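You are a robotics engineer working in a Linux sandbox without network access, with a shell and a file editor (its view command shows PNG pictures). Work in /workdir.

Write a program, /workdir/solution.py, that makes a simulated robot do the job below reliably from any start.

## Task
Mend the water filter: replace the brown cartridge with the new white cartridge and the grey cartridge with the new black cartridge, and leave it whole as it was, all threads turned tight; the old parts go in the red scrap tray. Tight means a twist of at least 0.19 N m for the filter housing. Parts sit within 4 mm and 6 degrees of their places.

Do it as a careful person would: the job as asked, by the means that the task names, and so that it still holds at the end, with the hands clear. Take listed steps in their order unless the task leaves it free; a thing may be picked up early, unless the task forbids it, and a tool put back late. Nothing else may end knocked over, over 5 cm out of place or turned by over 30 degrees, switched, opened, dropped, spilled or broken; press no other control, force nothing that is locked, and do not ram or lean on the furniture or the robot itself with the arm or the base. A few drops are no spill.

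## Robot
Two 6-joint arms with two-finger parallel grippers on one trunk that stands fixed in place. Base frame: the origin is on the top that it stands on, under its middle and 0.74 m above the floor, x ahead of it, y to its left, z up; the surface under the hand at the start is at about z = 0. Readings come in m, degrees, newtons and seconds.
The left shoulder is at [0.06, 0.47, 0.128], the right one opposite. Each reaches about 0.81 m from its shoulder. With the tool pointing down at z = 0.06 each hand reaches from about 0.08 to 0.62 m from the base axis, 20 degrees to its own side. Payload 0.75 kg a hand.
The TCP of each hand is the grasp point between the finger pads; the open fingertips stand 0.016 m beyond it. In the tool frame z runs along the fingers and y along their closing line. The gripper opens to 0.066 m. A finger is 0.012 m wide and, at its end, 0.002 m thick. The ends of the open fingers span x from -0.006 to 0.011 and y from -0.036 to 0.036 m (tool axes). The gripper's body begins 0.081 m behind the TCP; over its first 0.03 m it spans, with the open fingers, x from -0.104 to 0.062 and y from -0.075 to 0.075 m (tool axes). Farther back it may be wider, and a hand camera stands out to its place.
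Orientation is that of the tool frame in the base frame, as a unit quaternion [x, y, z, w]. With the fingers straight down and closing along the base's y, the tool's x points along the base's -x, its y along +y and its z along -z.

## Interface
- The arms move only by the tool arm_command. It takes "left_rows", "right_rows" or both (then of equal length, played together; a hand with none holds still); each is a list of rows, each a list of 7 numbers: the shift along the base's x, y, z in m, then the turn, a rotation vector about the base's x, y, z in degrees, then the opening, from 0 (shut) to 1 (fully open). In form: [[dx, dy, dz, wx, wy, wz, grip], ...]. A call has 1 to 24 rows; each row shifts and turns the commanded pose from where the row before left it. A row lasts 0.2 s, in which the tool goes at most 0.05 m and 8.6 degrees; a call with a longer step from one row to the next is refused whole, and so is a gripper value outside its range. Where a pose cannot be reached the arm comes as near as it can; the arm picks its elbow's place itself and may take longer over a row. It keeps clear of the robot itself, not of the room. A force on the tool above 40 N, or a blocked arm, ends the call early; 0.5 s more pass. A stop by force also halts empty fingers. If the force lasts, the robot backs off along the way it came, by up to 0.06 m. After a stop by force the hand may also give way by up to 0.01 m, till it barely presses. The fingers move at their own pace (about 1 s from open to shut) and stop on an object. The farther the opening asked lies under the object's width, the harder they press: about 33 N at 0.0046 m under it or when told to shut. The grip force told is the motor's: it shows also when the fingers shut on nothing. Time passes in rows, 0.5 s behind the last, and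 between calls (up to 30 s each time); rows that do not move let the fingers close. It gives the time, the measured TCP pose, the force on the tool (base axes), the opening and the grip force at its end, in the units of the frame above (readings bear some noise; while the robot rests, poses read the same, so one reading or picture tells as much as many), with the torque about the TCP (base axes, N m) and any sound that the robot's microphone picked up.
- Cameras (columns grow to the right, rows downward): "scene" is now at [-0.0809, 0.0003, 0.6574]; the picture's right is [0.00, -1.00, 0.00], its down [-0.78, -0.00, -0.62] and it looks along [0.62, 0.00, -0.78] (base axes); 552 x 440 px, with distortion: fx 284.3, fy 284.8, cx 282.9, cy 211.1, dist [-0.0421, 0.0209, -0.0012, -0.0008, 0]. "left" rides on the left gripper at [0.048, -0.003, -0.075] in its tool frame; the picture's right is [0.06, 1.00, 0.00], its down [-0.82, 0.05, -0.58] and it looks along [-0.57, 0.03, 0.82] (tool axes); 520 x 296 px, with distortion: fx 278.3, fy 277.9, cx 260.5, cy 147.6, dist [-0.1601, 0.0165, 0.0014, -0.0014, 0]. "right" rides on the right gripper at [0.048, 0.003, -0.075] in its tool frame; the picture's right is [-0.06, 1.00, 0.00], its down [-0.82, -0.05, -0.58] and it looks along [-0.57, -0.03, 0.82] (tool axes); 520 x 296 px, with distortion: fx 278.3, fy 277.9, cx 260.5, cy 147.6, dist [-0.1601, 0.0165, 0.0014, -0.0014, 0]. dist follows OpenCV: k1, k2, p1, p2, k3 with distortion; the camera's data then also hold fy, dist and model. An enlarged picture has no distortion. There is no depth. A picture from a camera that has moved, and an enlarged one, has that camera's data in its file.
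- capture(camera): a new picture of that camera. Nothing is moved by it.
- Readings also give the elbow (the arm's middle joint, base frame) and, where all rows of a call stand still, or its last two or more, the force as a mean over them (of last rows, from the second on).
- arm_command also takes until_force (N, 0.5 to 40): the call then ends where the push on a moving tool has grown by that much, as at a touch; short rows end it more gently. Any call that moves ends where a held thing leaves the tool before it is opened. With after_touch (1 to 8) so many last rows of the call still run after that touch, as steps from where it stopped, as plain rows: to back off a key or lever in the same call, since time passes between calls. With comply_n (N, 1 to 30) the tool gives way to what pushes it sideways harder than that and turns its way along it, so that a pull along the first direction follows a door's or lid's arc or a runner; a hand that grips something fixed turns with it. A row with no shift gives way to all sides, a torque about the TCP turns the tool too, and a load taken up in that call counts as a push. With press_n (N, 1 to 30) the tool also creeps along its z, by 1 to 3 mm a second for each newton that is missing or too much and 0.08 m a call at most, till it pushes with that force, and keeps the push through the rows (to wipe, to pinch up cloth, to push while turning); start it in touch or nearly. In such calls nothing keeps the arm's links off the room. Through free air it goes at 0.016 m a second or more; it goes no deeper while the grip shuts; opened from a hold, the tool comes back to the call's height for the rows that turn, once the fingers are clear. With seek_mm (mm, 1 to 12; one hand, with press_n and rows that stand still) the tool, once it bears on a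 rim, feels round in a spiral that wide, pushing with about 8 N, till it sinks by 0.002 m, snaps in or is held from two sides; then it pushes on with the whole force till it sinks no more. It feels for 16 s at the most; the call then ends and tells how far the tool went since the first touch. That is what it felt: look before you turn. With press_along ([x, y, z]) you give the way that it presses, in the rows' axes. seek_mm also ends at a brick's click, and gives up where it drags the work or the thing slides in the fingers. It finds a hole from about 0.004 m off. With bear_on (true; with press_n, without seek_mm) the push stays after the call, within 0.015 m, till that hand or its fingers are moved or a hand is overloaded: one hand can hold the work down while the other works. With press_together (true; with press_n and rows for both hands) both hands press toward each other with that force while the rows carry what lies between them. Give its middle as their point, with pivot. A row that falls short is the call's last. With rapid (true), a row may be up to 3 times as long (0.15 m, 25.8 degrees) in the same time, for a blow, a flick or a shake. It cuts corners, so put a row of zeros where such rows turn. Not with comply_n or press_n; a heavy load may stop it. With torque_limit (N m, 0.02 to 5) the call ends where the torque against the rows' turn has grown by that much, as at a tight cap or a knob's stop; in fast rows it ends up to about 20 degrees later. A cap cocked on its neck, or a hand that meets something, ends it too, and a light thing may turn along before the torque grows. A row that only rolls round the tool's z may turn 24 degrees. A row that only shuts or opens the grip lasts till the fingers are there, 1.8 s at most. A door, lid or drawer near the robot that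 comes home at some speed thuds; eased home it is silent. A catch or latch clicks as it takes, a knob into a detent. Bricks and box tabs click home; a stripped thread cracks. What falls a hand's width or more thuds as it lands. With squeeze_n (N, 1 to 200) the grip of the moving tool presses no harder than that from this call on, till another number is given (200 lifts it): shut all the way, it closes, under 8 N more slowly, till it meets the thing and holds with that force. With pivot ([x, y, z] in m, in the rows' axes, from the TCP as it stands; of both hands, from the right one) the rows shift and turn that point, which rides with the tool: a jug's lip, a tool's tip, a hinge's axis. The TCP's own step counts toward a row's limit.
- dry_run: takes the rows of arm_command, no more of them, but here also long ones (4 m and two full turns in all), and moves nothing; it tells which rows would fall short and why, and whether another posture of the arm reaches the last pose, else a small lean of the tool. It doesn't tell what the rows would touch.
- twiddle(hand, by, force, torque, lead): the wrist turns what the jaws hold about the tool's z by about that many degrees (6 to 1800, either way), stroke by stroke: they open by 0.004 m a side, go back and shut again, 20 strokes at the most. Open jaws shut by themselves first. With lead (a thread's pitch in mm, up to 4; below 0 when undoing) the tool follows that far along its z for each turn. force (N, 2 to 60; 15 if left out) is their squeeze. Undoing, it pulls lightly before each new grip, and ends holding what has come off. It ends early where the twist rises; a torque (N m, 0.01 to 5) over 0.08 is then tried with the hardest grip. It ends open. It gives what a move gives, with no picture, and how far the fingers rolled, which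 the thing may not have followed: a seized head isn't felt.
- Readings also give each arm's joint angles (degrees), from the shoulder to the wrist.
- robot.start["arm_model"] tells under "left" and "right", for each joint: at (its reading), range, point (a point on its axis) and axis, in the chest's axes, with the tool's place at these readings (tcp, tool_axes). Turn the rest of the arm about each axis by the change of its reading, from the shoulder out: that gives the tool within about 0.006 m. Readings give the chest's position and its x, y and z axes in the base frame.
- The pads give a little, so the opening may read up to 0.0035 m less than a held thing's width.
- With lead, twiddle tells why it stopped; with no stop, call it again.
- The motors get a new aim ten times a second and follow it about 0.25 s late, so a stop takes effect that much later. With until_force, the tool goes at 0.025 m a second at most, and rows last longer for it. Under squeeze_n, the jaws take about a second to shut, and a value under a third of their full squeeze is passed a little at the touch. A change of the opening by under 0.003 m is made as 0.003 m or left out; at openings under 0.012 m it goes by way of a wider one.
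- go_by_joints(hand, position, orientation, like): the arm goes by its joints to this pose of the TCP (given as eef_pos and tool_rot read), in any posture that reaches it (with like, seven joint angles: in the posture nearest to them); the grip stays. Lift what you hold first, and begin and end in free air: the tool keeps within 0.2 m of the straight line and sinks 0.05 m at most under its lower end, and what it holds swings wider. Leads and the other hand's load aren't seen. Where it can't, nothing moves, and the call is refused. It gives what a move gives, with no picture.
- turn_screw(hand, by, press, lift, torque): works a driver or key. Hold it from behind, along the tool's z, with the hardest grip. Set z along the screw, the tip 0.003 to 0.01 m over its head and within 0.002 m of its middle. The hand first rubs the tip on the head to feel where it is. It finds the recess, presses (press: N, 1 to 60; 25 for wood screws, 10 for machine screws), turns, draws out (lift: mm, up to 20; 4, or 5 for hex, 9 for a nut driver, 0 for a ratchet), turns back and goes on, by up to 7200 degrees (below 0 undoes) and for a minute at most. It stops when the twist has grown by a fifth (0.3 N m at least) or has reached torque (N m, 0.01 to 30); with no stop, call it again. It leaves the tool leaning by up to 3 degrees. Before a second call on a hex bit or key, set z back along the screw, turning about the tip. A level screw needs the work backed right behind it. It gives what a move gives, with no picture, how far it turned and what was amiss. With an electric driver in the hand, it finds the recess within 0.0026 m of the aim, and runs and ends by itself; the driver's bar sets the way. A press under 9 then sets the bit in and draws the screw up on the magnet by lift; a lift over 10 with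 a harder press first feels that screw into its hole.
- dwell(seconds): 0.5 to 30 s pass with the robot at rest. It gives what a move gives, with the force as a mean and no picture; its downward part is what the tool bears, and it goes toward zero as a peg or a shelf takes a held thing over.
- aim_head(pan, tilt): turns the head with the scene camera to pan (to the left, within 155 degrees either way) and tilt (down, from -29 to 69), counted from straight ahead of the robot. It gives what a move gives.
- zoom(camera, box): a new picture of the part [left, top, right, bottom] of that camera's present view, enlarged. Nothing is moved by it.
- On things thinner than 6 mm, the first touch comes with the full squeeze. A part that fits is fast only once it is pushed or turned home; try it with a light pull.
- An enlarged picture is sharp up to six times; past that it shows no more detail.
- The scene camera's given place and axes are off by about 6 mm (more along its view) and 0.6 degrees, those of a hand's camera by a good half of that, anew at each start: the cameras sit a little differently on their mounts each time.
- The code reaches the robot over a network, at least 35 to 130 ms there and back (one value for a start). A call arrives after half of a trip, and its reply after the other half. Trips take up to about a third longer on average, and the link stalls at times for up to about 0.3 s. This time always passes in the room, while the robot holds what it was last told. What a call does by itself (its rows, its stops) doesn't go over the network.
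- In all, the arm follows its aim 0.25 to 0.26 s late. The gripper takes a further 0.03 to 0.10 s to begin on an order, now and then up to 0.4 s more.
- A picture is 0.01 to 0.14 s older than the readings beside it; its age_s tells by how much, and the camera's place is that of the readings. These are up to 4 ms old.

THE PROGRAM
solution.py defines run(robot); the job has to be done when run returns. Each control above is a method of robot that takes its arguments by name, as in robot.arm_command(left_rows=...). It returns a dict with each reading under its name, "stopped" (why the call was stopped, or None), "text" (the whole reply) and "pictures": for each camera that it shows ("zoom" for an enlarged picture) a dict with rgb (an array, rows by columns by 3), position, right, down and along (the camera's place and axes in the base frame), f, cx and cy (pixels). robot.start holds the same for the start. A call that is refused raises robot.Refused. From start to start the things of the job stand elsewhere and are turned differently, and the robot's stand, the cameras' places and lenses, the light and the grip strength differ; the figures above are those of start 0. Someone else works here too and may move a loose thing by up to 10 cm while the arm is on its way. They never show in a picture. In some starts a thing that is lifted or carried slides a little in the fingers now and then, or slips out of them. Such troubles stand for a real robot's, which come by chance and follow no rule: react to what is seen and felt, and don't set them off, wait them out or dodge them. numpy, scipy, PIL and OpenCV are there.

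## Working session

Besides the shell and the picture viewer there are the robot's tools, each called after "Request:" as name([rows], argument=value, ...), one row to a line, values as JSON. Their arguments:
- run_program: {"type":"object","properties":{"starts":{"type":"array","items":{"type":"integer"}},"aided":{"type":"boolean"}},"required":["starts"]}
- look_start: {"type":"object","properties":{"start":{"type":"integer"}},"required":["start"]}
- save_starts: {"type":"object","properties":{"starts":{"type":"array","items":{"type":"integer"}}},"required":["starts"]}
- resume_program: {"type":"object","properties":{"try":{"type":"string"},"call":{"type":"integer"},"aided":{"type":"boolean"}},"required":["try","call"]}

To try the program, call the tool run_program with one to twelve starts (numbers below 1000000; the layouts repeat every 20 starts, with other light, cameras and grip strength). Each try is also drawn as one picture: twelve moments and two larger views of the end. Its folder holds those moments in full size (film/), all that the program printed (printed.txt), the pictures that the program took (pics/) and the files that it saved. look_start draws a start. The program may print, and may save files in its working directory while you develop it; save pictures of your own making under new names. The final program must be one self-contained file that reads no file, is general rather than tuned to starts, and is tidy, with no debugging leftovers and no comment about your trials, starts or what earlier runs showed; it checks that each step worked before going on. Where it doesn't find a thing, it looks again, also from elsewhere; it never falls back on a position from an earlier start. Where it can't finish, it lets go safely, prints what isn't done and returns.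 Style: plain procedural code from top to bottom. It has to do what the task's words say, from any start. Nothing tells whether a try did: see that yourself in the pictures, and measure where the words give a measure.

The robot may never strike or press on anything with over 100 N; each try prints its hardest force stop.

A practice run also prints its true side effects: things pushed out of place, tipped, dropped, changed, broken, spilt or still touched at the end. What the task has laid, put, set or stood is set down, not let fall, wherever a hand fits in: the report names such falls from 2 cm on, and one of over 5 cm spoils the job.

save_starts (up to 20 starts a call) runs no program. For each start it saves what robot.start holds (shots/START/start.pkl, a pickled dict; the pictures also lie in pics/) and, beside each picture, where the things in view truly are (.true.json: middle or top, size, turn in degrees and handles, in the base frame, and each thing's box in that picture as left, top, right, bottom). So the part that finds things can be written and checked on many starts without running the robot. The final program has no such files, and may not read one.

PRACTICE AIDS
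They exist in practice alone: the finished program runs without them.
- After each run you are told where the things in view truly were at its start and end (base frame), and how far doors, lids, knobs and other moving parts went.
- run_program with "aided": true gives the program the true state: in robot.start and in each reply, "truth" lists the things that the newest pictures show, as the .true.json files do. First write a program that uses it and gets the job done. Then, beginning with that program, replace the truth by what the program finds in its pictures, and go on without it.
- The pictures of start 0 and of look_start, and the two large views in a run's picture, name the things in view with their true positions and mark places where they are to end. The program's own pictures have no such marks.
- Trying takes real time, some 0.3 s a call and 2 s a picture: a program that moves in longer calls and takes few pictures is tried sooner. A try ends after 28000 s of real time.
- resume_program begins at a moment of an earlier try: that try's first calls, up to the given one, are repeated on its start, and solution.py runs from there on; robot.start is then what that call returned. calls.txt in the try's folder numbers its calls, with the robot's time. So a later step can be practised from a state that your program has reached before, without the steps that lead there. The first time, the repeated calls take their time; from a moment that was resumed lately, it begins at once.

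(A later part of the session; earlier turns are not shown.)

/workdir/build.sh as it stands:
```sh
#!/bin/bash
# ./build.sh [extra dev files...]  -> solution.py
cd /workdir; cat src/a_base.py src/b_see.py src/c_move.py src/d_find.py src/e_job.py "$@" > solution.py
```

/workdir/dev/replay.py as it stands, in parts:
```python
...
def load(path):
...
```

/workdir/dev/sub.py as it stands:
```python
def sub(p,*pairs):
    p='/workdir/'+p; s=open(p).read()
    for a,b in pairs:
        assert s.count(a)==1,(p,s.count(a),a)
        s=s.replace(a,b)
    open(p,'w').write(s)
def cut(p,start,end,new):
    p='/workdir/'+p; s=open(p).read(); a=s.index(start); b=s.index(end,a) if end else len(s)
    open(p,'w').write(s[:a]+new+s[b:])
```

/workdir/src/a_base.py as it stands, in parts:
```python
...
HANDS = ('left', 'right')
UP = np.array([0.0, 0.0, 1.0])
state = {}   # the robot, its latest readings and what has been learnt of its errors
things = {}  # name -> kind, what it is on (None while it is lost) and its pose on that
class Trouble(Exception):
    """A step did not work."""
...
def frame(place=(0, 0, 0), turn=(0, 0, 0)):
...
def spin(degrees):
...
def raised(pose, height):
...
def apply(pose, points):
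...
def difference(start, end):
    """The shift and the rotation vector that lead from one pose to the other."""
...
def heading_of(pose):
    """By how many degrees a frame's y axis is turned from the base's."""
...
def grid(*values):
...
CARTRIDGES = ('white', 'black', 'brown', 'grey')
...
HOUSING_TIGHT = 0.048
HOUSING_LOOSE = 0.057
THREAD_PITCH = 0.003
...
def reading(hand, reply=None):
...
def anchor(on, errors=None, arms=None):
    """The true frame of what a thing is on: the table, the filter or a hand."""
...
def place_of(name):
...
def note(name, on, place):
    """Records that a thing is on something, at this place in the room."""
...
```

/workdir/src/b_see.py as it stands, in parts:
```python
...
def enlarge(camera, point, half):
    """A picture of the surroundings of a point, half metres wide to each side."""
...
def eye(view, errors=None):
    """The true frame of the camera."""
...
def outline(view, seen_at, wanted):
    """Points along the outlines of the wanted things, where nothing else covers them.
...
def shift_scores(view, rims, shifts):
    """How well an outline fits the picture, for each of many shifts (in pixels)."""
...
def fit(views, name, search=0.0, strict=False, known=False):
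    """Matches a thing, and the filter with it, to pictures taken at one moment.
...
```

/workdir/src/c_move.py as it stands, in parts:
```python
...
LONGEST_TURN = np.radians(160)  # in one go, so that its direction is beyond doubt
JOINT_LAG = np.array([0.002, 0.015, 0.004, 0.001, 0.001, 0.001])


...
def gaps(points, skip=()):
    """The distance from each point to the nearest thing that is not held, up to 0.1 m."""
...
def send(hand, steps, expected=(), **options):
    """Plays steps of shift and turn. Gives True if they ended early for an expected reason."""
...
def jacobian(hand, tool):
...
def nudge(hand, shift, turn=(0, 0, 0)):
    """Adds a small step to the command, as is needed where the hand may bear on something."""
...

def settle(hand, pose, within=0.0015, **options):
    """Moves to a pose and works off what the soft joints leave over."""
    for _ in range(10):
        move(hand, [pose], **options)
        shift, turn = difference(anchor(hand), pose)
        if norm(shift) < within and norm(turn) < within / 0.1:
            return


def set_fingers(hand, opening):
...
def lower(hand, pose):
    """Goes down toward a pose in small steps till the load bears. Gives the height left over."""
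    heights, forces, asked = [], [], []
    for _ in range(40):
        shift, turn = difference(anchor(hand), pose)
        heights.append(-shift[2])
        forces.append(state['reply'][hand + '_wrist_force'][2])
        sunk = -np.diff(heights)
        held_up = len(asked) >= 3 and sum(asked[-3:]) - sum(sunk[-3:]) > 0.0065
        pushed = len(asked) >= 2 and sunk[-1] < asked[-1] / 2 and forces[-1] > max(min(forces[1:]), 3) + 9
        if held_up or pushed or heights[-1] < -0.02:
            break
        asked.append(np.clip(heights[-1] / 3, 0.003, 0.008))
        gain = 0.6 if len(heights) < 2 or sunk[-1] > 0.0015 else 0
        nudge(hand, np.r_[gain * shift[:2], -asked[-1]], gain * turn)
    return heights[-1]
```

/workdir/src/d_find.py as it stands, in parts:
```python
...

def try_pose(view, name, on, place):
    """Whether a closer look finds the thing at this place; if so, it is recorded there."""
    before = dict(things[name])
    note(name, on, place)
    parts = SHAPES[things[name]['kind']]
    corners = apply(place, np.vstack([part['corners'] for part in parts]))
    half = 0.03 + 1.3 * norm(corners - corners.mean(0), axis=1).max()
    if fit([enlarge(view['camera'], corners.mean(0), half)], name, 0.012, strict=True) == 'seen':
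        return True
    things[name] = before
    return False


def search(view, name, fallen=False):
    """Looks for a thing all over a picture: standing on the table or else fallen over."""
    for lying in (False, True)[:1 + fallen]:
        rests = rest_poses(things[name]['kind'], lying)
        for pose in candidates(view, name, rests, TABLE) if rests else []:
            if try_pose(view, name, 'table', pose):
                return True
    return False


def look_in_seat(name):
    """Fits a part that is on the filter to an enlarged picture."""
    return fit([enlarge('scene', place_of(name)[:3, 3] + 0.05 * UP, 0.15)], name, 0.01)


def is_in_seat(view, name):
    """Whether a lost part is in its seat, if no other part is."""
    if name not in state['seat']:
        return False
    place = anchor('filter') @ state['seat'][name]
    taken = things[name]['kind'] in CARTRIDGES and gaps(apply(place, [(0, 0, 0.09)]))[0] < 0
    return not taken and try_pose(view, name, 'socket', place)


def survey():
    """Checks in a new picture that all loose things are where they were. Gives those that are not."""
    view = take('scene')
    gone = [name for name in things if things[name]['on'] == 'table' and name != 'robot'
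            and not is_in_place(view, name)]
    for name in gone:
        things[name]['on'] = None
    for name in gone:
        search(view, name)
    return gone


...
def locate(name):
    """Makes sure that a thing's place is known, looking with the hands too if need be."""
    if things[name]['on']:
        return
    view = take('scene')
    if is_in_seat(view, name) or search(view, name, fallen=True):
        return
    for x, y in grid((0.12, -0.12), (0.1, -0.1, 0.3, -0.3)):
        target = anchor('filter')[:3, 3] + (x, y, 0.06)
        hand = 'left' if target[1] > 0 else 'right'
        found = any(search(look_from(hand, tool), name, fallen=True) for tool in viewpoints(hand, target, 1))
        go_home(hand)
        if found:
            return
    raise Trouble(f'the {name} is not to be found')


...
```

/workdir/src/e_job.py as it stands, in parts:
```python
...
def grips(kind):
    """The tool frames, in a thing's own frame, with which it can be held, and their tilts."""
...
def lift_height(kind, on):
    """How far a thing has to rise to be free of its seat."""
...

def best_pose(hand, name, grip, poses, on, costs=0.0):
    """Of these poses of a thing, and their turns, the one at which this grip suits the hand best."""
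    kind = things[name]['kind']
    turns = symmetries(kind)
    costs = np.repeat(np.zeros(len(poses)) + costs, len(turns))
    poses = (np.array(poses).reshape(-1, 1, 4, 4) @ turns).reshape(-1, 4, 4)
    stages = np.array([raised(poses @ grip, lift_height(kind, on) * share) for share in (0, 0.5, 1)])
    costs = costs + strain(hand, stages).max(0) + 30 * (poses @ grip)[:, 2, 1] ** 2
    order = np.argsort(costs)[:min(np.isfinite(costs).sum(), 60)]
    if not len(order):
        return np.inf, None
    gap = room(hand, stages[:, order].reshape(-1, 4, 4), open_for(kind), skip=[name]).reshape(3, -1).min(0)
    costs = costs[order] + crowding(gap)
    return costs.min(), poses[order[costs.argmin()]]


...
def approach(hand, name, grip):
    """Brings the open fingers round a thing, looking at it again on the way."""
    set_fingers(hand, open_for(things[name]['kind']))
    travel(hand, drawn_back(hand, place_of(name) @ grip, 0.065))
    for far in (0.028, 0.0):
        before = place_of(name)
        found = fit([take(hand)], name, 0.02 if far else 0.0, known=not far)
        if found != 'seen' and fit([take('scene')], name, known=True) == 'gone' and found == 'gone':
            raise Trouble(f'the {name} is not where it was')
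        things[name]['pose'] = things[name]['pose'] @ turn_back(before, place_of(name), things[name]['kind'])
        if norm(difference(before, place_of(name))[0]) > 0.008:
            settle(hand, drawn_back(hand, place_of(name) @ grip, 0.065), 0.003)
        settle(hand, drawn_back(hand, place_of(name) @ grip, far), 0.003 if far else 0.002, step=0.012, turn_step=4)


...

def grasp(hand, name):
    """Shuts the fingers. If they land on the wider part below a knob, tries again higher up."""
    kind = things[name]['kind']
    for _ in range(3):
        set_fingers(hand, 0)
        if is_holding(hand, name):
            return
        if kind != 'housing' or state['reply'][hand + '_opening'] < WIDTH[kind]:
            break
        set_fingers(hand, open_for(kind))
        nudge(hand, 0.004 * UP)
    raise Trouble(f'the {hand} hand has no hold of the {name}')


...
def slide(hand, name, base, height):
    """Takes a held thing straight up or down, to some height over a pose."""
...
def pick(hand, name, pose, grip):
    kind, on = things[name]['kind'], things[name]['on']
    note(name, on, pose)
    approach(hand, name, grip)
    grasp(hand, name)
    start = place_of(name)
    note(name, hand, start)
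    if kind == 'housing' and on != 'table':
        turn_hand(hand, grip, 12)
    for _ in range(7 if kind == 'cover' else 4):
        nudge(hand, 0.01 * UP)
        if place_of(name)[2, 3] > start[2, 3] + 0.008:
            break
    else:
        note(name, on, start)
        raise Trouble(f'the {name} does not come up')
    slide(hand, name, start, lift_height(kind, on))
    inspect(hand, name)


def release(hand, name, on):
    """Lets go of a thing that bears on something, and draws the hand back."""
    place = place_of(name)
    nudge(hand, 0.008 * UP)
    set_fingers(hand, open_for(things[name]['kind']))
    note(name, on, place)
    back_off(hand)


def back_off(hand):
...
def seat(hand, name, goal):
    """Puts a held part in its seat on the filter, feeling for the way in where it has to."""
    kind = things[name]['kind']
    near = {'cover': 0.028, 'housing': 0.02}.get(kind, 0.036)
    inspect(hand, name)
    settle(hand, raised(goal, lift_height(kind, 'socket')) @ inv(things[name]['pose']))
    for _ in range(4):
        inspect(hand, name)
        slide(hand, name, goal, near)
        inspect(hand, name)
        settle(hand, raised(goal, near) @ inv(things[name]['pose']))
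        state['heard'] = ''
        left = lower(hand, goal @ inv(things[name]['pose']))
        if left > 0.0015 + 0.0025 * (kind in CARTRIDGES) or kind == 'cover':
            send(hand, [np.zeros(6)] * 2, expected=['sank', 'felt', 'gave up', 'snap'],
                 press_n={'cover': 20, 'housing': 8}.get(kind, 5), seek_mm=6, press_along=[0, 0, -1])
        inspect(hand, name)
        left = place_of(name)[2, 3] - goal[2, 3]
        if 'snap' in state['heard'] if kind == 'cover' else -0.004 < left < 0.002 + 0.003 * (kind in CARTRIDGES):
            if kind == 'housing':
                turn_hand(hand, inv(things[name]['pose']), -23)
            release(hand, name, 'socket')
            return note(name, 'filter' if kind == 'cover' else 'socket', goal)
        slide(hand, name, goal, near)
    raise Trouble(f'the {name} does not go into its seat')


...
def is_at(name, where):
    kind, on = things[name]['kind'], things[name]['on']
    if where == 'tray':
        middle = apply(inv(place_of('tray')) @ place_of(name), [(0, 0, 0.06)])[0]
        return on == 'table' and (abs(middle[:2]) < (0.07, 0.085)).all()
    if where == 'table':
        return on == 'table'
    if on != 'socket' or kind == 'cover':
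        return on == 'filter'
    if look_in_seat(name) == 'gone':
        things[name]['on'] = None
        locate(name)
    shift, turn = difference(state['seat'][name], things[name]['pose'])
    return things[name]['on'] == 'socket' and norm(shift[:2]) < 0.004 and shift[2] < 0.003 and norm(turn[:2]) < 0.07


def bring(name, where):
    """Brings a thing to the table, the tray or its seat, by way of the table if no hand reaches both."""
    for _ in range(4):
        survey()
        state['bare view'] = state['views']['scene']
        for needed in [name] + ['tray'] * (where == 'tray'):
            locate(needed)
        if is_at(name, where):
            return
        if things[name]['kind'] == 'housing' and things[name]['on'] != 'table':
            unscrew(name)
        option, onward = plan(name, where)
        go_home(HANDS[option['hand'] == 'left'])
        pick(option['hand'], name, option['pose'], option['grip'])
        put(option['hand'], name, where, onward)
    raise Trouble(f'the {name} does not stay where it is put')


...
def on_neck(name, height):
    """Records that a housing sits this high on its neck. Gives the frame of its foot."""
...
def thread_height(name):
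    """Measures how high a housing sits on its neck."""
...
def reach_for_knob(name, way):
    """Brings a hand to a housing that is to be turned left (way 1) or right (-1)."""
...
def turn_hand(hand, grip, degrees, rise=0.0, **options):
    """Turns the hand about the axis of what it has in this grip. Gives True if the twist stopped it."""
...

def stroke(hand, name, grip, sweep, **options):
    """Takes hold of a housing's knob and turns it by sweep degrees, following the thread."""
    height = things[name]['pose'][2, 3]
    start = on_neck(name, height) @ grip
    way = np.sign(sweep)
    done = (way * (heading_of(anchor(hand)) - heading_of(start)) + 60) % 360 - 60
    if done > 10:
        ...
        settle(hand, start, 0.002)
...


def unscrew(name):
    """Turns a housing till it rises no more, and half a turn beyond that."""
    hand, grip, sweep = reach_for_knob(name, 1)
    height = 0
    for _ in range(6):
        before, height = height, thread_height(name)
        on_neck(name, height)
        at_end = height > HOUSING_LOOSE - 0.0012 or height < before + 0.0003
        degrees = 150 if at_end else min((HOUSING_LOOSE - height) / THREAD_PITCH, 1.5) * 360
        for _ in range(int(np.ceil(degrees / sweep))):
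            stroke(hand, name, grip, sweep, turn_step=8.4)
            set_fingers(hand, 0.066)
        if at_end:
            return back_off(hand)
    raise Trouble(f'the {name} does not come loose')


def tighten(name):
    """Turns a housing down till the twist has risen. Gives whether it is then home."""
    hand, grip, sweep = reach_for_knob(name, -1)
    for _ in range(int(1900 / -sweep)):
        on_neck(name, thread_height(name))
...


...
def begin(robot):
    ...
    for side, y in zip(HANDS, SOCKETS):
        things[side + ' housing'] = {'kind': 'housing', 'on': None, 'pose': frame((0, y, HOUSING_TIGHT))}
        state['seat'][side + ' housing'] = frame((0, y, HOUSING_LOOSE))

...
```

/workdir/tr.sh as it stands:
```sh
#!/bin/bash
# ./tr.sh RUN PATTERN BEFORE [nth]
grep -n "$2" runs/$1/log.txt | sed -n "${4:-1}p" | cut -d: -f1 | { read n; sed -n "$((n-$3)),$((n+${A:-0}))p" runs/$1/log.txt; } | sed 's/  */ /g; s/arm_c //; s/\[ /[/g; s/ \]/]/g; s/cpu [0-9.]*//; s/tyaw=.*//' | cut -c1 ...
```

```bash
cd /workdir && A=0 W=190 ./tr.sh 028_start34 "seat TROUBLE" 140 1 | grep  "FIT\|press_n\|< lower"; grep -h "press_n" runs/028_start*/log.txt | grep "'press_n': 20" | sed 's/  */ /g; s/.*o 0/o 0/' | cut -c1-330
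```

```text
 FIT287 cover left ['left', 'sceneZ'] -> seen m/v/w 227/286/453 sur 1 c=[0.3104 0.4209 0.0873] tilt=0.5 yaw=0.1 ERR=[-1.6 -1.1 0.3] ttilt=0 
 FIT288 cover left ['left', 'sceneZ'] -> seen m/v/w 238/284/453 sur 0 c=[0.3302 -0.0098 0.2365] tilt=0.4 yaw=0.4 ERR=[0.2 0.2 0.5] ttilt=1 
 FIT289 cover left ['left', 'sceneZ'] -> seen m/v/w 244/291/454 sur 0 c=[0.3297 -0.0121 0.2367] tilt=0.3 yaw=0.2 ERR=[0.7 -0.1 0.7] ttilt=0 
 FIT290 cover left ['left', 'sceneZ'] -> seen m/v/w 249/294/454 sur 0 c=[0.3304 -0.01 0.2054] tilt=0.2 yaw=0.3 ERR=[0.4 -0. 0.4] ttilt=0 
 < lower  0.0010765087642928273
 #858 l t=1235.1 n=2 d [0. 0. 0.] [0. 0. 0.] p [0.3316 -0.0087 0.2106] F [-4.2, 6.8, 18.9] T [0.32, 0.56, -0.3] o 0.0154 {'press_n': 20, 'seek_mm': 6, 'press_along': [0, 0, -1]} ['the left t
 FIT291 cover left ['left', 'sceneZ'] -> seen m/v/w 254/286/444 sur 0 c=[0.3312 -0.0106 0.1773] tilt=0.7 yaw=2.0 ERR=[0.2 -0.6 0.3] ttilt=0 
 FIT292 cover left ['left', 'sceneZ'] -> seen m/v/w 243/277/443 sur 0 c=[0.33 -0.0103 0.2024] tilt=0.5 yaw=0.6 ERR=[1. -0.3 0.4] ttilt=1 
 FIT293 cover left ['left', 'sceneZ'] -> seen m/v/w 242/276/444 sur 0 c=[0.3302 -0.0099 0.2031] tilt=0.2 yaw=0.4 ERR=[1.2 0.1 0.1] ttilt=0 
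 < lower  0.001603799458218147
 #883 l t=1268.7 n=2 d [0. 0. 0.] [0. 0. 0.] p [0.3313 -0.0086 0.2096] F [-0.6, 5.2, 17.7] T [0.19, 0.57, -0.26] o 0.0154 {'press_n': 20, 'seek_mm': 6, 'press_along': [0, 0, -1]} ['the left 
 FIT294 cover left ['left', 'sceneZ'] -> seen m/v/w 256/288/442 sur 0 c=[0.3315 -0.0107 0.1773] tilt=0.8 yaw=3.0 ERR=[0.5 -0.7 0.3] ttilt=0 
 FIT295 cover left ['left', 'sceneZ'] -> seen m/v/w 247/289/453 sur 0 c=[0.3317 -0.0105 0.2041] tilt=0.7 yaw=0.6 ERR=[0.7 -0.5 0.1] ttilt=1 
 FIT296 cover left ['left', 'sceneZ'] -> seen m/v/w 255/290/445 sur 0 c=[0.3295 -0.0102 0.2046] tilt=0.3 yaw=0.2 ERR=[0.5 -0.2 0.6] ttilt=0 
 < lower  0.0015898532511513241
 #909 l t=1303.3 n=2 d [0. 0. 0.] [0. 0. 0.] p [0.3309 -0.008 0.209] F [-4.9, 6.6, 8.3] T [-0.19, 0.43, -0.2] o 0.0154 {'press_n': 20, 'seek_mm': 6, 'press_along': [0, 0, -1]} ['the left too
 FIT297 cover left ['left', 'sceneZ'] -> seen m/v/w 239/271/443 sur 0 c=[0.3312 -0.0105 0.1775] tilt=0.4 yaw=2.1 ERR=[0.2 -0.5 0.5] ttilt=0 
 FIT298 cover left ['left', 'sceneZ'] -> seen m/v/w 251/289/450 sur 0 c=[0.3309 -0.011 0.2053] tilt=1.4 yaw=0.5 ERR=[0.9 -0. 0.3] ttilt=2 
 FIT299 cover left ['left', 'sceneZ'] -> seen m/v/w 228/265/444 sur 0 c=[0.3298 -0.0098 0.2042] tilt=0.5 yaw=0.1 ERR=[0.8 -0.8 0.2] ttilt=1 
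 < lower  0.001297656925388302
 #933 l t=1336.2 n=2 d [0. 0. 0.] [0. 0. 0.] p [0.331 -0.0081 0.2082] F [-1.0, 4.1, 17.2] T [0.24, 0.53, -0.19] o 0.0154 {'press_n': 20, 'seek_mm': 6, 'press_along': [0, 0, -1]} ['the left t
 FIT300 cover left ['left', 'sceneZ'] -> seen m/v/w 233/266/443 sur 0 c=[0.3312 -0.0107 0.1773] tilt=0.4 yaw=2.9 ERR=[0.2 -0.7 0.3] ttilt=0 
o 0.0158 {'press_n': 20, 'seek_mm': 6, 'press_along': [0, 0, -1]} stopped in row 2 (right hand): it sank and bears again, or is held from two sides; the commanded pose is now the measured one ['the right tool went since the first touch: [0.0001, -0.0005, -0.0016]', 'heard: snap', 'stopped in row 2 (right hand): it sank and bears
o 0.0153 {'press_n': 20, 'seek_mm': 6, 'press_along': [0, 0, -1]} stopped in row 2 (right hand): it sank and bears again, or is held from two sides; the commanded pose is now the measured one ['the right tool went since the first touch: [0.0006, 0.0002, -0.0012]', 'heard: snap', 'stops so far: 1, the hardest at 60 N', 'stopped i
o 0.0154 {'press_n': 20, 'seek_mm': 6, 'press_along': [0, 0, -1]} stopped in row 2 (left hand): it sank and bears again, or is held from two sides; the commanded pose is now the measured one ['the left tool went since the first touch: [0.0, 0.0004, -0.0013]', 'heard: snap', 'stopped in row 2 (left hand): it sank and bears again,
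o 0.0154 {'press_n': 20, 'seek_mm': 6, 'press_along': [0, 0, -1]} stopped in row 2 (left hand): the force on the tool passed its limit at 40 N (the readings are from after the stop); the commanded pose is now the measured one ['the left tool went since the first touch: [-0.0012, 0.0009, -0.0002]', 'stops so far: 1, the hardest a
o 0.0154 {'press_n': 20, 'seek_mm': 6, 'press_along': [0, 0, -1]} stopped in row 2 (right hand): it sank and bears again, or is held from two sides; the commanded pose is now the measured one ['the right tool went since the first touch: [0.0009, 0.0013, -0.0021]', 'stops so far: 1, the hardest at 40 N', 'stopped in row 2 (right 
o 0.0154 {'press_n': 20, 'seek_mm': 6, 'press_along': [0, 0, -1]} ['the right tool went since the first touch: [0.0014, 0.0001, -0.001]', 'stops so far: 1, the hardest at 40 N']
o 0.0157 {'press_n': 20, 'seek_mm': 6, 'press_along': [0, 0, -1]} stopped in row 2 (right hand): it sank and bears again, or is held from two sides; the commanded pose is now the measured one ['the right tool went since the first touch: [0.0004, 0.0004, -0.0036]', 'heard: snap', 'stops so far: 1, the hardest at 40 N', 'stopped i
o 0.0157 {'press_n': 20, 'seek_mm': 6, 'press_along': [0, 0, -1]} stopped in row 2 (right hand): it sank and bears again, or is held from two sides; the commanded pose is now the measured one ['the right tool went since the first touch: [-0.0009, -0.0011, -0.0028]', 'heard: snap', 'stopped in row 2 (right hand): it sank and bear
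o 0.0154 {'press_n': 20, 'seek_mm': 6, 'press_along': [0, 0, -1]} stopped in row 2 (left hand): it sank and bears again, or is held from two sides; the commanded pose is now the measured one ['the left tool went since the first touch: [-0.0004, 0.0003, -0.0012]', 'heard: snap', 'stopped in row 2 (left hand): it sank and bears ag
o 0.0155 {'press_n': 20, 'seek_mm': 6, 'press_along': [0, 0, -1]} stopped in row 2 (right hand): it sank and bears again, or is held from two sides; the commanded pose is now the measured one ['the right tool went since the first touch: [-0.0005, -0.0004, -0.0019]', 'heard: snap', 'stops so far: 1, the hardest at 57 N', 'stopped
o 0.0154 {'press_n': 20, 'seek_mm': 6, 'press_along': [0, 0, -1]} ['the left tool went since the first touch: [0.0005, -0.0003, -0.0007]']
o 0.0154 {'press_n': 20, 'seek_mm': 6, 'press_along': [0, 0, -1]} ['the left tool went since the first touch: [0.0006, 0.0, -0.0008]']
o 0.0154 {'press_n': 20, 'seek_mm': 6, 'press_along': [0, 0, -1]} ['the left tool went since the first touch: [0.001, 0.0002, -0.0008]']
o 0.0154 {'press_n': 20, 'seek_mm': 6, 'press_along': [0, 0, -1]} ['the left tool went since the first touch: [0.0004, 0.0002, -0.0007]']
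o 0.0154 {'press_n': 20, 'seek_mm': 6, 'press_along': [0, 0, -1]} stopped in row 2 (left hand): it sank and bears again, or is held from two sides; the commanded pose is now the measured one ['the left tool went since the first touch: [0.0003, 0.0005, -0.002]', 'heard: snap', 'stopped in row 2 (left hand): it sank and bears agai
```

```bash
cd /workdir; cat > /tmp/k.py <<'EOF'
import sys; sys.argv=['x']
exec(open('/workdir/dev/replay.py').read().split("if __name__")[0])
for run in ('028_start24','028_start27','028_start32','028_start34'):
    start,calls=pickle.load(open(f'runs/{run}/calls.pkl','rb'))
    state['shoulder']={h:np.add(start['chest position'],start['arm_model'][h]['point'][1]) for h in HANDS}
    for hand in HANDS:
        X=[];Y=[];TAU=[]
        for (n0,c0,k0,r0),(n1,c1,k1,r1) in zip(calls,calls[1:]):
            rows=k1.get(hand+'_rows')
            if rows is None or r1['stopped'] or r0['stopped'] or len(k1)>1 or len(rows)>2: continue
            rows=np.array(rows); d=np.r_[rows[:,:3].sum(0),np.radians(rows[:,3:6].sum(0))]
            a,b=reading(hand,r0),reading(hand,r1); m=np.r_[difference(a,b)]
            if norm(m[:3])>0.012 or norm(m[3:])>0.06: continue
            J0,J1=jacobian(hand,a),jacobian(hand,b)
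            w0=np.r_[r0[hand+'_wrist_force'],r0[hand+'_ft_torque']]; w1=np.r_[r1[hand+'_wrist_force'],r1[hand+'_ft_torque']]
            X.append(np.linalg.solve(J0,d-m)); Y.append(-(J1.T@w1-J0.T@w0)); 
            if r1[hand+'_opening']>0.06: TAU.append(J1.T@w1)
        X,Y=np.array(X),np.array(Y)
        kp=(Y*Y).sum(0)/(X*Y).sum(0); c=[np.corrcoef(X[:,i],Y[:,i])[0,1] for i in range(6)]
        print(run,hand[0],len(X),kp.round(0),np.round(c,2),'fric',np.percentile(np.abs(TAU),80,axis=0).round(2))
EOF
python3 /tmp/k.py
```

```text
028_start24 l 62 [ 616.  695.  480.  147. -956.   17.] [ 0.26  0.2   0.7   0.3  -0.29  0.61] fric [0.58 0.64 3.51 0.12 2.46 0.05]
028_start24 r 368 [ 555. 4307.  543.  240. -950.   21.] [ 0.25  0.05  0.73  0.24 -0.3   0.59] fric [0.37 1.7  4.03 0.17 2.88 0.04]
028_start27 l 319 [  551. 11781.   614.  -693. -1169.    18.] [ 0.33  0.03  0.65 -0.11 -0.26  0.63] fric [0.45 2.01 3.61 0.22 2.26 0.03]
028_start27 r 241 [  518.   473.   444.   908. 36796.    52.] [0.36 0.26 0.79 0.07 0.   0.18] fric [0.49 1.49 3.39 0.22 2.16 0.04]
028_start32 l 248 [ 764. 2409.  536. 6737. -781.   18.] [ 0.24  0.09  0.72  0.   -0.39  0.61] fric [0.41 1.63 2.9  0.16 2.02 0.03]
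028_start32 r 295 [  627.  3249.   821.   248. -3649.    35.] [ 0.34  0.1   0.5   0.2  -0.08  0.28] fric [0.58 2.78 4.65 0.18 3.59 0.05]
028_start34 l 303 [ 1292.  1357.   587.   942. -1383.    20.] [ 0.18  0.12  0.66  0.07 -0.23  0.56] fric [0.44 1.59 3.15 0.23 1.83 0.04]
028_start34 r 200 [ 504. 2133.  503.  450. -948.   23.] [ 0.31  0.07  0.74  0.11 -0.26  0.45] fric [0.34 1.93 3.46 0.17 2.06 0.05]
```

```bash
cd /workdir && cat > /tmp/k.py <<'EOF'
import sys,glob; sys.argv=['x']
exec(open('/workdir/dev/replay.py').read().split("if __name__")[0])
X=[];Y=[];n=0
for f in sorted(glob.glob('runs/02[78]_*/calls.pkl')):
    start,calls=pickle.load(open(f,'rb'))
    state['shoulder']={h:np.add(start['chest position'],start['arm_model'][h]['point'][1]) for h in HANDS}
    for hand in HANDS:
        for (n0,c0,k0,r0),(n1,c1,k1,r1) in zip(calls,calls[1:]):
            rows=k1.get(hand+'_rows'); prev=k0.get(hand+'_rows')
            if rows is None or prev is None or r1['stopped'] or r0['stopped'] or len(k1)>1 or len(rows)>1 or len(prev)>1: continue
            rows=np.array(rows); d=np.r_[rows[:,:3].sum(0),np.radians(rows[:,3:6].sum(0))]
            if not (-0.009<d[2]<-0.002 and -0.009<prev[0][2]<-0.002 and r1[hand+'_opening']<0.055): continue
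            a,b=reading(hand,r0),reading(hand,r1); m=np.r_[difference(a,b)]
            J0=jacobian(hand,a)
            w0=np.r_[r0[hand+'_wrist_force'],r0[hand+'_ft_torque']]; w1=np.r_[r1[hand+'_wrist_force'],r1[hand+'_ft_torque']]
            if w0[2]<5 or w1[2]-w0[2]<2 or m[2]<-0.001: continue
            X.append(np.linalg.solve(J0,d-m)); Y.append(-(J0.T@(w1-w0)))
            if n<12 and r1[hand+'_opening']<0.02: print((d[:3]*1000).round(1),(m[:3]*1000).round(1),np.degrees(m[3:]).round(2),(w1-w0).round(2),(X[-1]*1000).round(1),Y[-1].round(2)); n+=1
X,Y=np.array(X),np.array(Y)
print(len(X),((Y*Y).sum(0)/(X*Y).sum(0)).round(0),((X*Y).sum(0)/(X*X).sum(0)).round(0),np.round([np.corrcoef(X[:,i],Y[:,i])[0,1] for i in range(6)],2))
EOF
python3 /tmp/k.py
```

```text
[ 0.  0. -3.] [ 0.5  0.1 -0.8] [-0.   -0.32 -0.03] [-2.5  -2.5  12.    0.25 -0.14  0.08] [-0.7  7.2  2.5  1.  -3.7 -2.3] [ 0.35  2.69  2.28 -0.08 -0.37  0.1 ]
[ 0.  0. -3.] [0. 0. 0.] [-0.33 -0.32  0.02] [-1.3   1.8   2.3   0.04  0.04  0.04] [ 0.5  5.5  1.3 -1.1  1.2  1. ] [-0.03  1.2   0.27  0.04 -0.43  0.05]
[ 0.3 -0.4 -3. ] [ 0.2  0.3 -0.5] [ 0.13 -0.08  0.12] [-2.4  -2.4  11.4  -0.13 -0.17 -0.09] [-1.8  4.8  4.3  0.5 -6.1  2.1] [-0.4   3.03  2.01  0.13 -0.45 -0.04]
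[-0.6 -0.4 -3.1] [-0.4 -0.4 -0.4] [ 0.32 -0.31 -0.12] [ 0.6   0.9   2.3  -0.22  0.26  0.01] [ 0.6  1.1  7.  -0.6 -5.6  0.3] [-0.09  0.67  0.6  -0.15 -0.07 -0.05]
[ 0. -0. -3.] [-0.1 -0.3 -0.1] [ 0.26 -0.39 -0.13] [ 0.6  -1.4   2.4   0.    0.04  0.05] [-0.4  6.9 -1.3  1.5  2.8 -2.1] [ 0.61  1.16  0.66  0.16 -0.07  0.04]
[ 0.1  0.  -3. ] [-0.7 -0.9  0.1] [ 0.38 -0.41 -0.19] [ 0.2   1.3   2.   -0.06 -0.11  0.02] [-0.8 11.6 -7.1  1.7  5.6 -3. ] [-0.3   0.82  0.87 -0.05  0.28  0.03]
[-0. -0. -3.] [0.5 0.1 0. ] [ 0.23 -0.12 -0.1 ] [ 4.2  -1.2   5.2   0.2   0.49  0.22] [ 1.3  3.7  3.9 -2.8 -5.9 -1.8] [ 0.55  2.09  2.44 -0.44  0.37 -0.03]
[-0. -0. -3.] [ 0.  -0.1 -0.1] [ 0.5  -0.28 -0.15] [ 0.3  -1.6   2.    0.04  0.15  0.01] [ 0.2  7.5 -4.3 -0.9  7.  -0.3] [ 0.56  1.09  0.48 -0.04 -0.12 -0.05]
[-0.5 -0.1 -3. ] [ 0.5  0.2 -0.1] [-0.12 -0.21 -0.13] [-0.5  -0.4   5.8  -0.3   0.27 -0.08] [-0.9  7.5  3.1  1.7 -2.5 -7.9] [ 0.16  1.36  1.17  0.05 -0.13 -0.08]
[-0.3  0.1 -3. ] [ 0.1  0.  -0.2] [ 0.08 -0.09 -0.16] [-2.6   1.3  14.   -0.18  0.26 -0.06] [ 0.8  6.2  5.6 -1.4 -9.8  0.3] [-0.1   2.84  2.31  0.22 -0.79 -0.03]
[ 0.  -0.  -2.9] [ 0.7 -0.1 -0.4] [ 0.06 -0.19 -0.3 ] [-2.4  -0.1   3.1  -0.13  0.04 -0.07] [ 0.5  6.6  2.5 -0.6 -3.7 -7.5] [ 0.14  0.74  0.04  0.08 -0.28 -0.04]
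[-0.1  0.6 -3. ] [ 0.   0.2 -0.2] [-0.33 -0.14  0.12] [ 0.7  -1.3   3.7   0.22  0.29 -0.1 ] [-1.4  4.4 -1.6  6.6  5.1 -3.9] [0.18 1.65 1.33 0.38 0.19 0.08]
89 [-2127.   561.   509.   115.   464.    49.] [-16. 347. 291.  31.  21.   2.] [-0.09 -0.16  0.17  0.52  0.41  0.21]
```

```bash
cd /workdir && cat > /tmp/e1.py <<'EOF'
import sys; sys.path.insert(0,'/workdir/dev')
from sub import *
sub('src/c_move.py',
("""JOINT_LAG = np.array([0.002, 0.015, 0.004, 0.001, 0.001, 0.001])
""","""JOINT_LAG = np.array([0.002, 0.015, 0.004, 0.001, 0.001, 0.001])  # radians
JOINT_STIFFNESS = np.array([45, 265, 230, 80, 40, 15])            # N m per radian
"""),
("""def settle(hand, pose, within=0.0015, **options):
""","""def bear(hand, newtons):
    \"\"\"Winds up the soft joints so that the hand presses straight down with about this force.\"\"\"
    slopes = jacobian(hand, reading(hand))
    per_newton = -slopes[2] / JOINT_STIFFNESS
    send(hand, [slopes @ per_newton * (newtons - state['reply'][hand + '_wrist_force'][2])])
    state['lag'][hand] = np.clip(per_newton * newtons, -JOINT_LAG, JOINT_LAG)


def settle(hand, pose, within=0.0015, **options):
"""),
("""        held_up = len(asked) >= 3 and sum(asked[-3:]) - sum(sunk[-3:]) > 0.0065
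""","""        behind = (asked - sunk)[1:]  # the first step only takes up the joints' play
        held_up = behind[-5:].sum() > 0.012 or (behind[-3:].sum() > 0.0065 and heights[-1] < 0.006)
"""))
cut('src/d_find.py',"def is_in_seat(view, name):","def survey():",'''def seat_poses(kind):
    """The ways in which a loose part can rest in its seat: upright, or leaning on the neck."""
    leans = {'cover': [], 'housing': [(0.0045, -0.0025, 21), (0.002, 0, 10)]}.get(kind, [(0, 0.007, 18), (0, 0.0035, 9)])
    return [np.eye(4)] + [spin(heading) @ frame((out, 0, up), (0, np.radians(tilt), 0))
                          for out, up, tilt in leans for heading in range(0, 360, 15)]


def is_in_seat(name):
    """Whether a lost part is in its seat."""
    if name not in state['seat']:
        return False
    seat = anchor('filter') @ state['seat'][name]
    view = enlarge('scene', apply(seat, [(0, 0, 0.06)])[0], 0.15)
    shifts = grid(*[np.arange(-12, 13, 2)] * 2)
    poses = sorted(seat @ np.array(seat_poses(things[name]['kind'])), key=lambda pose: -shift_scores(
        view, outline(view, {name: inv(eye(view)) @ pose}, [name]), shifts).max())
    return any(try_pose(view, name, 'socket', pose) for pose in [seat] + poses[:3])


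''')
sub('src/d_find.py',
("""def try_pose(view, name, on, place):
    \"\"\"Whether a closer look finds the thing at this place; if so, it is recorded there.\"\"\"
""","""def try_pose(view, name, on, place):
    \"\"\"Whether a closer look finds the thing at this place; if so, it is recorded there.\"\"\"
    if things[name]['kind'] in CARTRIDGES and on == 'socket' and gaps(apply(place, [(0, 0, 0.03)]), ['filter'])[0] < 0:
        return False
"""),
("""    \"\"\"Fits a part that is on the filter to an enlarged picture.\"\"\"
    return fit([enlarge('scene', place_of(name)[:3, 3] + 0.05 * UP, 0.15)], name, 0.01)
""","""    \"\"\"Fits a part that is loose on the filter to an enlarged picture. If it is gone, it counts as lost.\"\"\"
    if fit([enlarge('scene', place_of(name)[:3, 3] + 0.05 * UP, 0.15)], name, 0.01) == 'gone':
        things[name]['on'] = None
"""),
("if is_in_seat(view, name) or search","if is_in_seat(name) or search"))
sub('src/e_job.py',
("""def best_pose(hand, name, grip, poses, on, costs=0.0):
""","""def righted(name, on, pose):
    \"\"\"The pose from which a thing is lifted: in a socket, it is first stood upright.\"\"\"
    if on == 'table':
        return pose
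    seat = anchor('filter') @ state['seat'][name]
    return seat @ spin(heading_of(inv(seat) @ pose))


def best_pose(hand, name, grip, poses, on, costs=0.0):
"""),
("""    poses = (np.array(poses).reshape(-1, 1, 4, 4) @ turns).reshape(-1, 4, 4)
    stages = np.array([raised(poses @ grip, lift_height(kind, on) * share) for share in (0, 0.5, 1)])
""","""    poses, upright = [(np.reshape(some, (-1, 1, 4, 4)) @ turns).reshape(-1, 4, 4)
                      for some in (poses, [righted(name, on, pose) for pose in poses])]
    stages = np.array([poses] + [raised(upright, lift_height(kind, on) * share) for share in (0.5, 1)]) @ grip
"""),
("""            raise Trouble(f'the {name} is not where it was')
""","""            things[name]['on'] = None
            raise Trouble(f'the {name} is not where it was')
"""),
("""    start = place_of(name)
    note(name, hand, start)
    if kind == 'housing' and on != 'table':
        turn_hand(hand, grip, 12)
    for _ in range(7 if kind == 'cover' else 4):
        nudge(hand, 0.01 * UP)
        if place_of(name)[2, 3] > start[2, 3] + 0.008:
            break
    else:
        note(name, on, start)
        raise Trouble(f'the {name} does not come up')
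""","""    note(name, hand, place_of(name))
    start = righted(name, on, place_of(name))
    if norm(difference(place_of(name), start)[1]) > 0.08:
        settle(hand, raised(start, 0.004) @ inv(things[name]['pose']), 0.004, step=0.005, turn_step=2)
    height = place_of(name)[2, 3]
    for pull in range(7 if kind == 'cover' else 4):
        if pull > 1 and kind == 'housing' and on != 'table':
            turn_hand(hand, grip, 10)
        nudge(hand, 0.01 * UP)
        if place_of(name)[2, 3] > height + 0.008:
            break
    else:
        things[name]['screwed'] = kind == 'housing'
        release(hand, name, on)
        raise Trouble(f'the {name} does not come up')
"""),
("""    nudge(hand, 0.008 * UP)
    set_fingers""","""    bear(hand, 0)
    set_fingers"""),
("""        if left > 0.0015 + 0.0025 * (kind in CARTRIDGES) or kind == 'cover':
            send(hand, [np.zeros(6)] * 2, expected=['sank', 'felt', 'gave up', 'snap'],
                 press_n={'cover': 20, 'housing': 8}.get(kind, 5), seek_mm=6, press_along=[0, 0, -1])
""","""        if left > (0.0015 if kind == 'housing' else 0.004):
            send(hand, [np.zeros(6)] * 2, expected=['sank', 'felt', 'gave up', 'snap'],
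                 press_n=5 if kind in CARTRIDGES else 8, seek_mm=6, press_along=[0, 0, -1])
        for newtons in range(12, 34, 3) if kind == 'cover' else []:
            if 'snap' not in state['heard'] and place_of(name)[2, 3] < goal[2, 3] + 0.005:
                bear(hand, newtons)
"""),
("""                turn_hand(hand, inv(things[name]['pose']), -23)
""","""                turn_hand(hand, inv(things[name]['pose']), -23)
                things[name]['screwed'] = True
"""),
("""        slide(hand, name, goal, near)
    raise Trouble(f'the {name} does not go""","""        bear(hand, 0)
        slide(hand, name, goal, near)
    raise Trouble(f'the {name} does not go"""),
("""    if look_in_seat(name) == 'gone':
        things[name]['on'] = None
        locate(name)
""","""    look_in_seat(name)
    locate(name)
"""),
("""        if things[name]['kind'] == 'housing' and things[name]['on'] != 'table':
            unscrew(name)
""","""        if things[name].get('screwed') and things[name]['on'] != 'table':
            unscrew(name)
"""),
("""    if look_in_seat(name) == 'gone':
        raise Trouble(f'the {name} is not on its neck')
""","""    look_in_seat(name)
    if not things[name]['on']:
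        things[name]['screwed'] = False
        raise Trouble(f'the {name} is not upright on its neck')
"""),
("""def stroke(hand, name, grip, sweep, **options):
""","""def stroke(hand, name, grip, sweep, push=0, **options):
"""),
("""    grasp(hand, name)
    rise = ""","""    grasp(hand, name)
    if push:
        bear(hand, push)
    rise = """),
("""'pose': frame((0, y, HOUSING_TIGHT))}""","""'pose': frame((0, y, HOUSING_TIGHT)), 'screwed': True}"""))
cut('src/e_job.py',"def unscrew(name):","def tighten(name):",'''def unscrew(name):
    """Turns a housing to the end of its thread and a little beyond, there holding it down."""
    hand, grip, sweep = reach_for_knob(name, 1)
    heights = []
    for _ in range(int(1900 / sweep)):
        heights.append(thread_height(name))
        to_go = (HOUSING_LOOSE - on_neck(name, heights[-1])[2, 3]) / THREAD_PITCH * 360 + 130
        if to_go > sweep + 220:
            blocked = stroke(hand, name, grip, sweep, turn_step=8.4)
        else:
            blocked = stroke(hand, name, grip, min(sweep, to_go), 11, turn_step=5, torque_limit=0.4, expected=['torque'])
            bear(hand, 0)
        set_fingers(hand, 0.066)
        rises = len(heights) < 3 or heights[-1] > heights[-3] + 0.0005
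        if blocked or to_go <= sweep or not rises:
            things[name]['screwed'] = False
            return back_off(hand)
    raise Trouble(f'the {name} does not come loose')


''')
EOF
python3 /tmp/e1.py && cat mkresume.py && grep STEP runs/028_start31/log.txt runs/028_start22/log.txt runs/028_start34/log.txt | cut -c1-120
```

```text
# python3 mkresume.py RUN CALL STEP -> dev/resume.py
import sys,base64,zlib
run,call,step=sys.argv[1],int(sys.argv[2]),int(sys.argv[3])
b=base64.b64encode(zlib.compress(open(f'/workdir/runs/{run}/ck{call:04d}.pkl','rb').read())).decode()
open('/workdir/dev/resume.py','w').write(f'''
def _run(robot):
    keep, th = _pk.loads(_zl.decompress(_b64.b64decode("{b}")))
    state.update(keep); things.update(th); state.update(robot=robot, views={{}}); D['n'] = {call} + 0
    ask('dwell', seconds=0.5)
    work({step})
''')
runs/028_start31/log.txt:STEP [0] get_ready () (call 0)
runs/028_start31/log.txt:STEP [1] take_cover_off () (call 47)
runs/028_start31/log.txt:STEP [2] bring ('left housing', 'table') (call 122)
runs/028_start31/log.txt:STEP [3] bring ('right housing', 'table') (call 230)
runs/028_start22/log.txt:STEP [0] get_ready () (call 0)
runs/028_start22/log.txt:STEP [1] take_cover_off () (call 46)
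runs/028_start22/log.txt:STEP [2] bring ('left housing', 'table') (call 128)
runs/028_start34/log.txt:STEP [0] get_ready () (call 0)
runs/028_start34/log.txt:STEP [1] take_cover_off () (call 46)
runs/028_start34/log.txt:STEP [2] bring ('left housing', 'table') (call 128)
runs/028_start34/log.txt:STEP [3] bring ('right housing', 'table') (call 216)
runs/028_start34/log.txt:STEP [4] bring ('brown cartridge', 'tray') (call 343)
runs/028_start34/log.txt:STEP [5] bring ('white cartridge', 'seat') (call 388)
runs/028_start34/log.txt:STEP [6] bring ('grey cartridge', 'tray') (call 440)
runs/028_start34/log.txt:STEP [7] bring ('black cartridge', 'seat') (call 487)
runs/028_start34/log.txt:STEP [8] put_housing_on ('left housing',) (call 546)
runs/028_start34/log.txt:STEP [9] put_housing_on ('right housing',) (call 669)
runs/028_start34/log.txt:STEP [10] bring ('cover', 'seat') (call 815)
runs/028_start34/log.txt:STEP [4] bring ('brown cartridge', 'tray') (call 1022)
runs/028_start34/log.txt:STEP [6] bring ('grey cartridge', 'tray') (call 1023)
```

```bash
cd /workdir && cat > /tmp/e1.py <<'EOF'
import sys; sys.path.insert(0,'/workdir/dev')
from sub import *
sub('src/d_find.py',
("""    if things[name]['kind'] in CARTRIDGES and on == 'socket' and gaps(apply(place, [(0, 0, 0.03)]), ['filter'])[0] < 0:
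        return False
""",""),
("""    \"\"\"Whether a lost part is in its seat.\"\"\"
""","""    \"\"\"Whether a lost part is in its seat, if no other part is.\"\"\"
"""),
("""    view = enlarge('scene', apply(seat, [(0, 0, 0.06)])[0], 0.15)
""","""    middle = apply(seat, [(0, 0, 0.06)])
    if things[name]['kind'] in CARTRIDGES and gaps(middle)[0] < 0:
        return False
    view = enlarge('scene', middle[0], 0.15)
"""),
("return any(try_pose(view, name, 'socket', pose) for pose in [seat] + poses[:3])","return any(try_pose(view, name, 'socket', pose) for pose in poses[:3] + [seat])"))
sub('src/d_find.py',("def try_pose(view, name, on, place):","def try_pose(camera, name, on, place):"),
("enlarge(view['camera'], corners.mean(0), half)","enlarge(camera, corners.mean(0), half)"),
("try_pose(view, name, 'table', pose)","try_pose(view['camera'], name, 'table', pose)"),
("try_pose(view, name, 'socket', pose)","try_pose('scene', name, 'socket', pose)"))
EOF
python3 /tmp/e1.py && cat > /tmp/t3.py <<'EOF'
import sys; sys.argv=['x']
exec(open('/workdir/dev/replay.py').read().split("if __name__")[0])
for run,k,name,y in (('028_start22',56,'left housing',0.07),('028_start26',86,'right housing',-0.07)):
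    import glob
    f=sorted(glob.glob(f'runs/{run}/fit*.pkl'))[-1]
    s=load(f); view=s['views'][0]; print(s['name'],view['camera'])
    state['seat']={name:frame((0,y,HOUSING_LOOSE))}
    things[name]['on']=None
    enlarge=lambda *a: view
    t0=_time.time(); print(is_in_seat(name),_time.time()-t0)
    state['aim']={}; 
    state['bare view']=view
    o=min(((best_pose(h,name,g,[place_of(name)],'socket')[0],h,t) for h in HANDS for t,g in grips('housing')))
    print(o)
EOF
python3 /tmp/t3.py | cut -c1-200
```

```text
left housing scene
FIT001 left housing socket ['sceneZ'] -> seen m/v/w 124/128/128 sur 0 c=[ 0.3023 -0.0524  0.1166] tilt=21.3 ERR=[-0.7 -2.4 -0.4] ttilt=21 tyaw=72.0 cpu 0.7
True 0.624774694442749
(np.float64(0.46022499241283465), 'right', 30)
right housing scene
FIT002 right housing socket ['sceneZ'] -> seen m/v/w 165/167/167 sur 0 c=[ 0.3146 -0.0054  0.1168] tilt=20.5 ERR=[-0.4  0.6 -0.2] ttilt=21 tyaw=176.0 cpu 0.6
True 0.5813901424407959
(np.float64(2.3303927288322646), 'right', 40)
```

```bash
cd /workdir && ./build.sh dev/tail.py && cp -r src snap/src029
```

```text
(no output)
```

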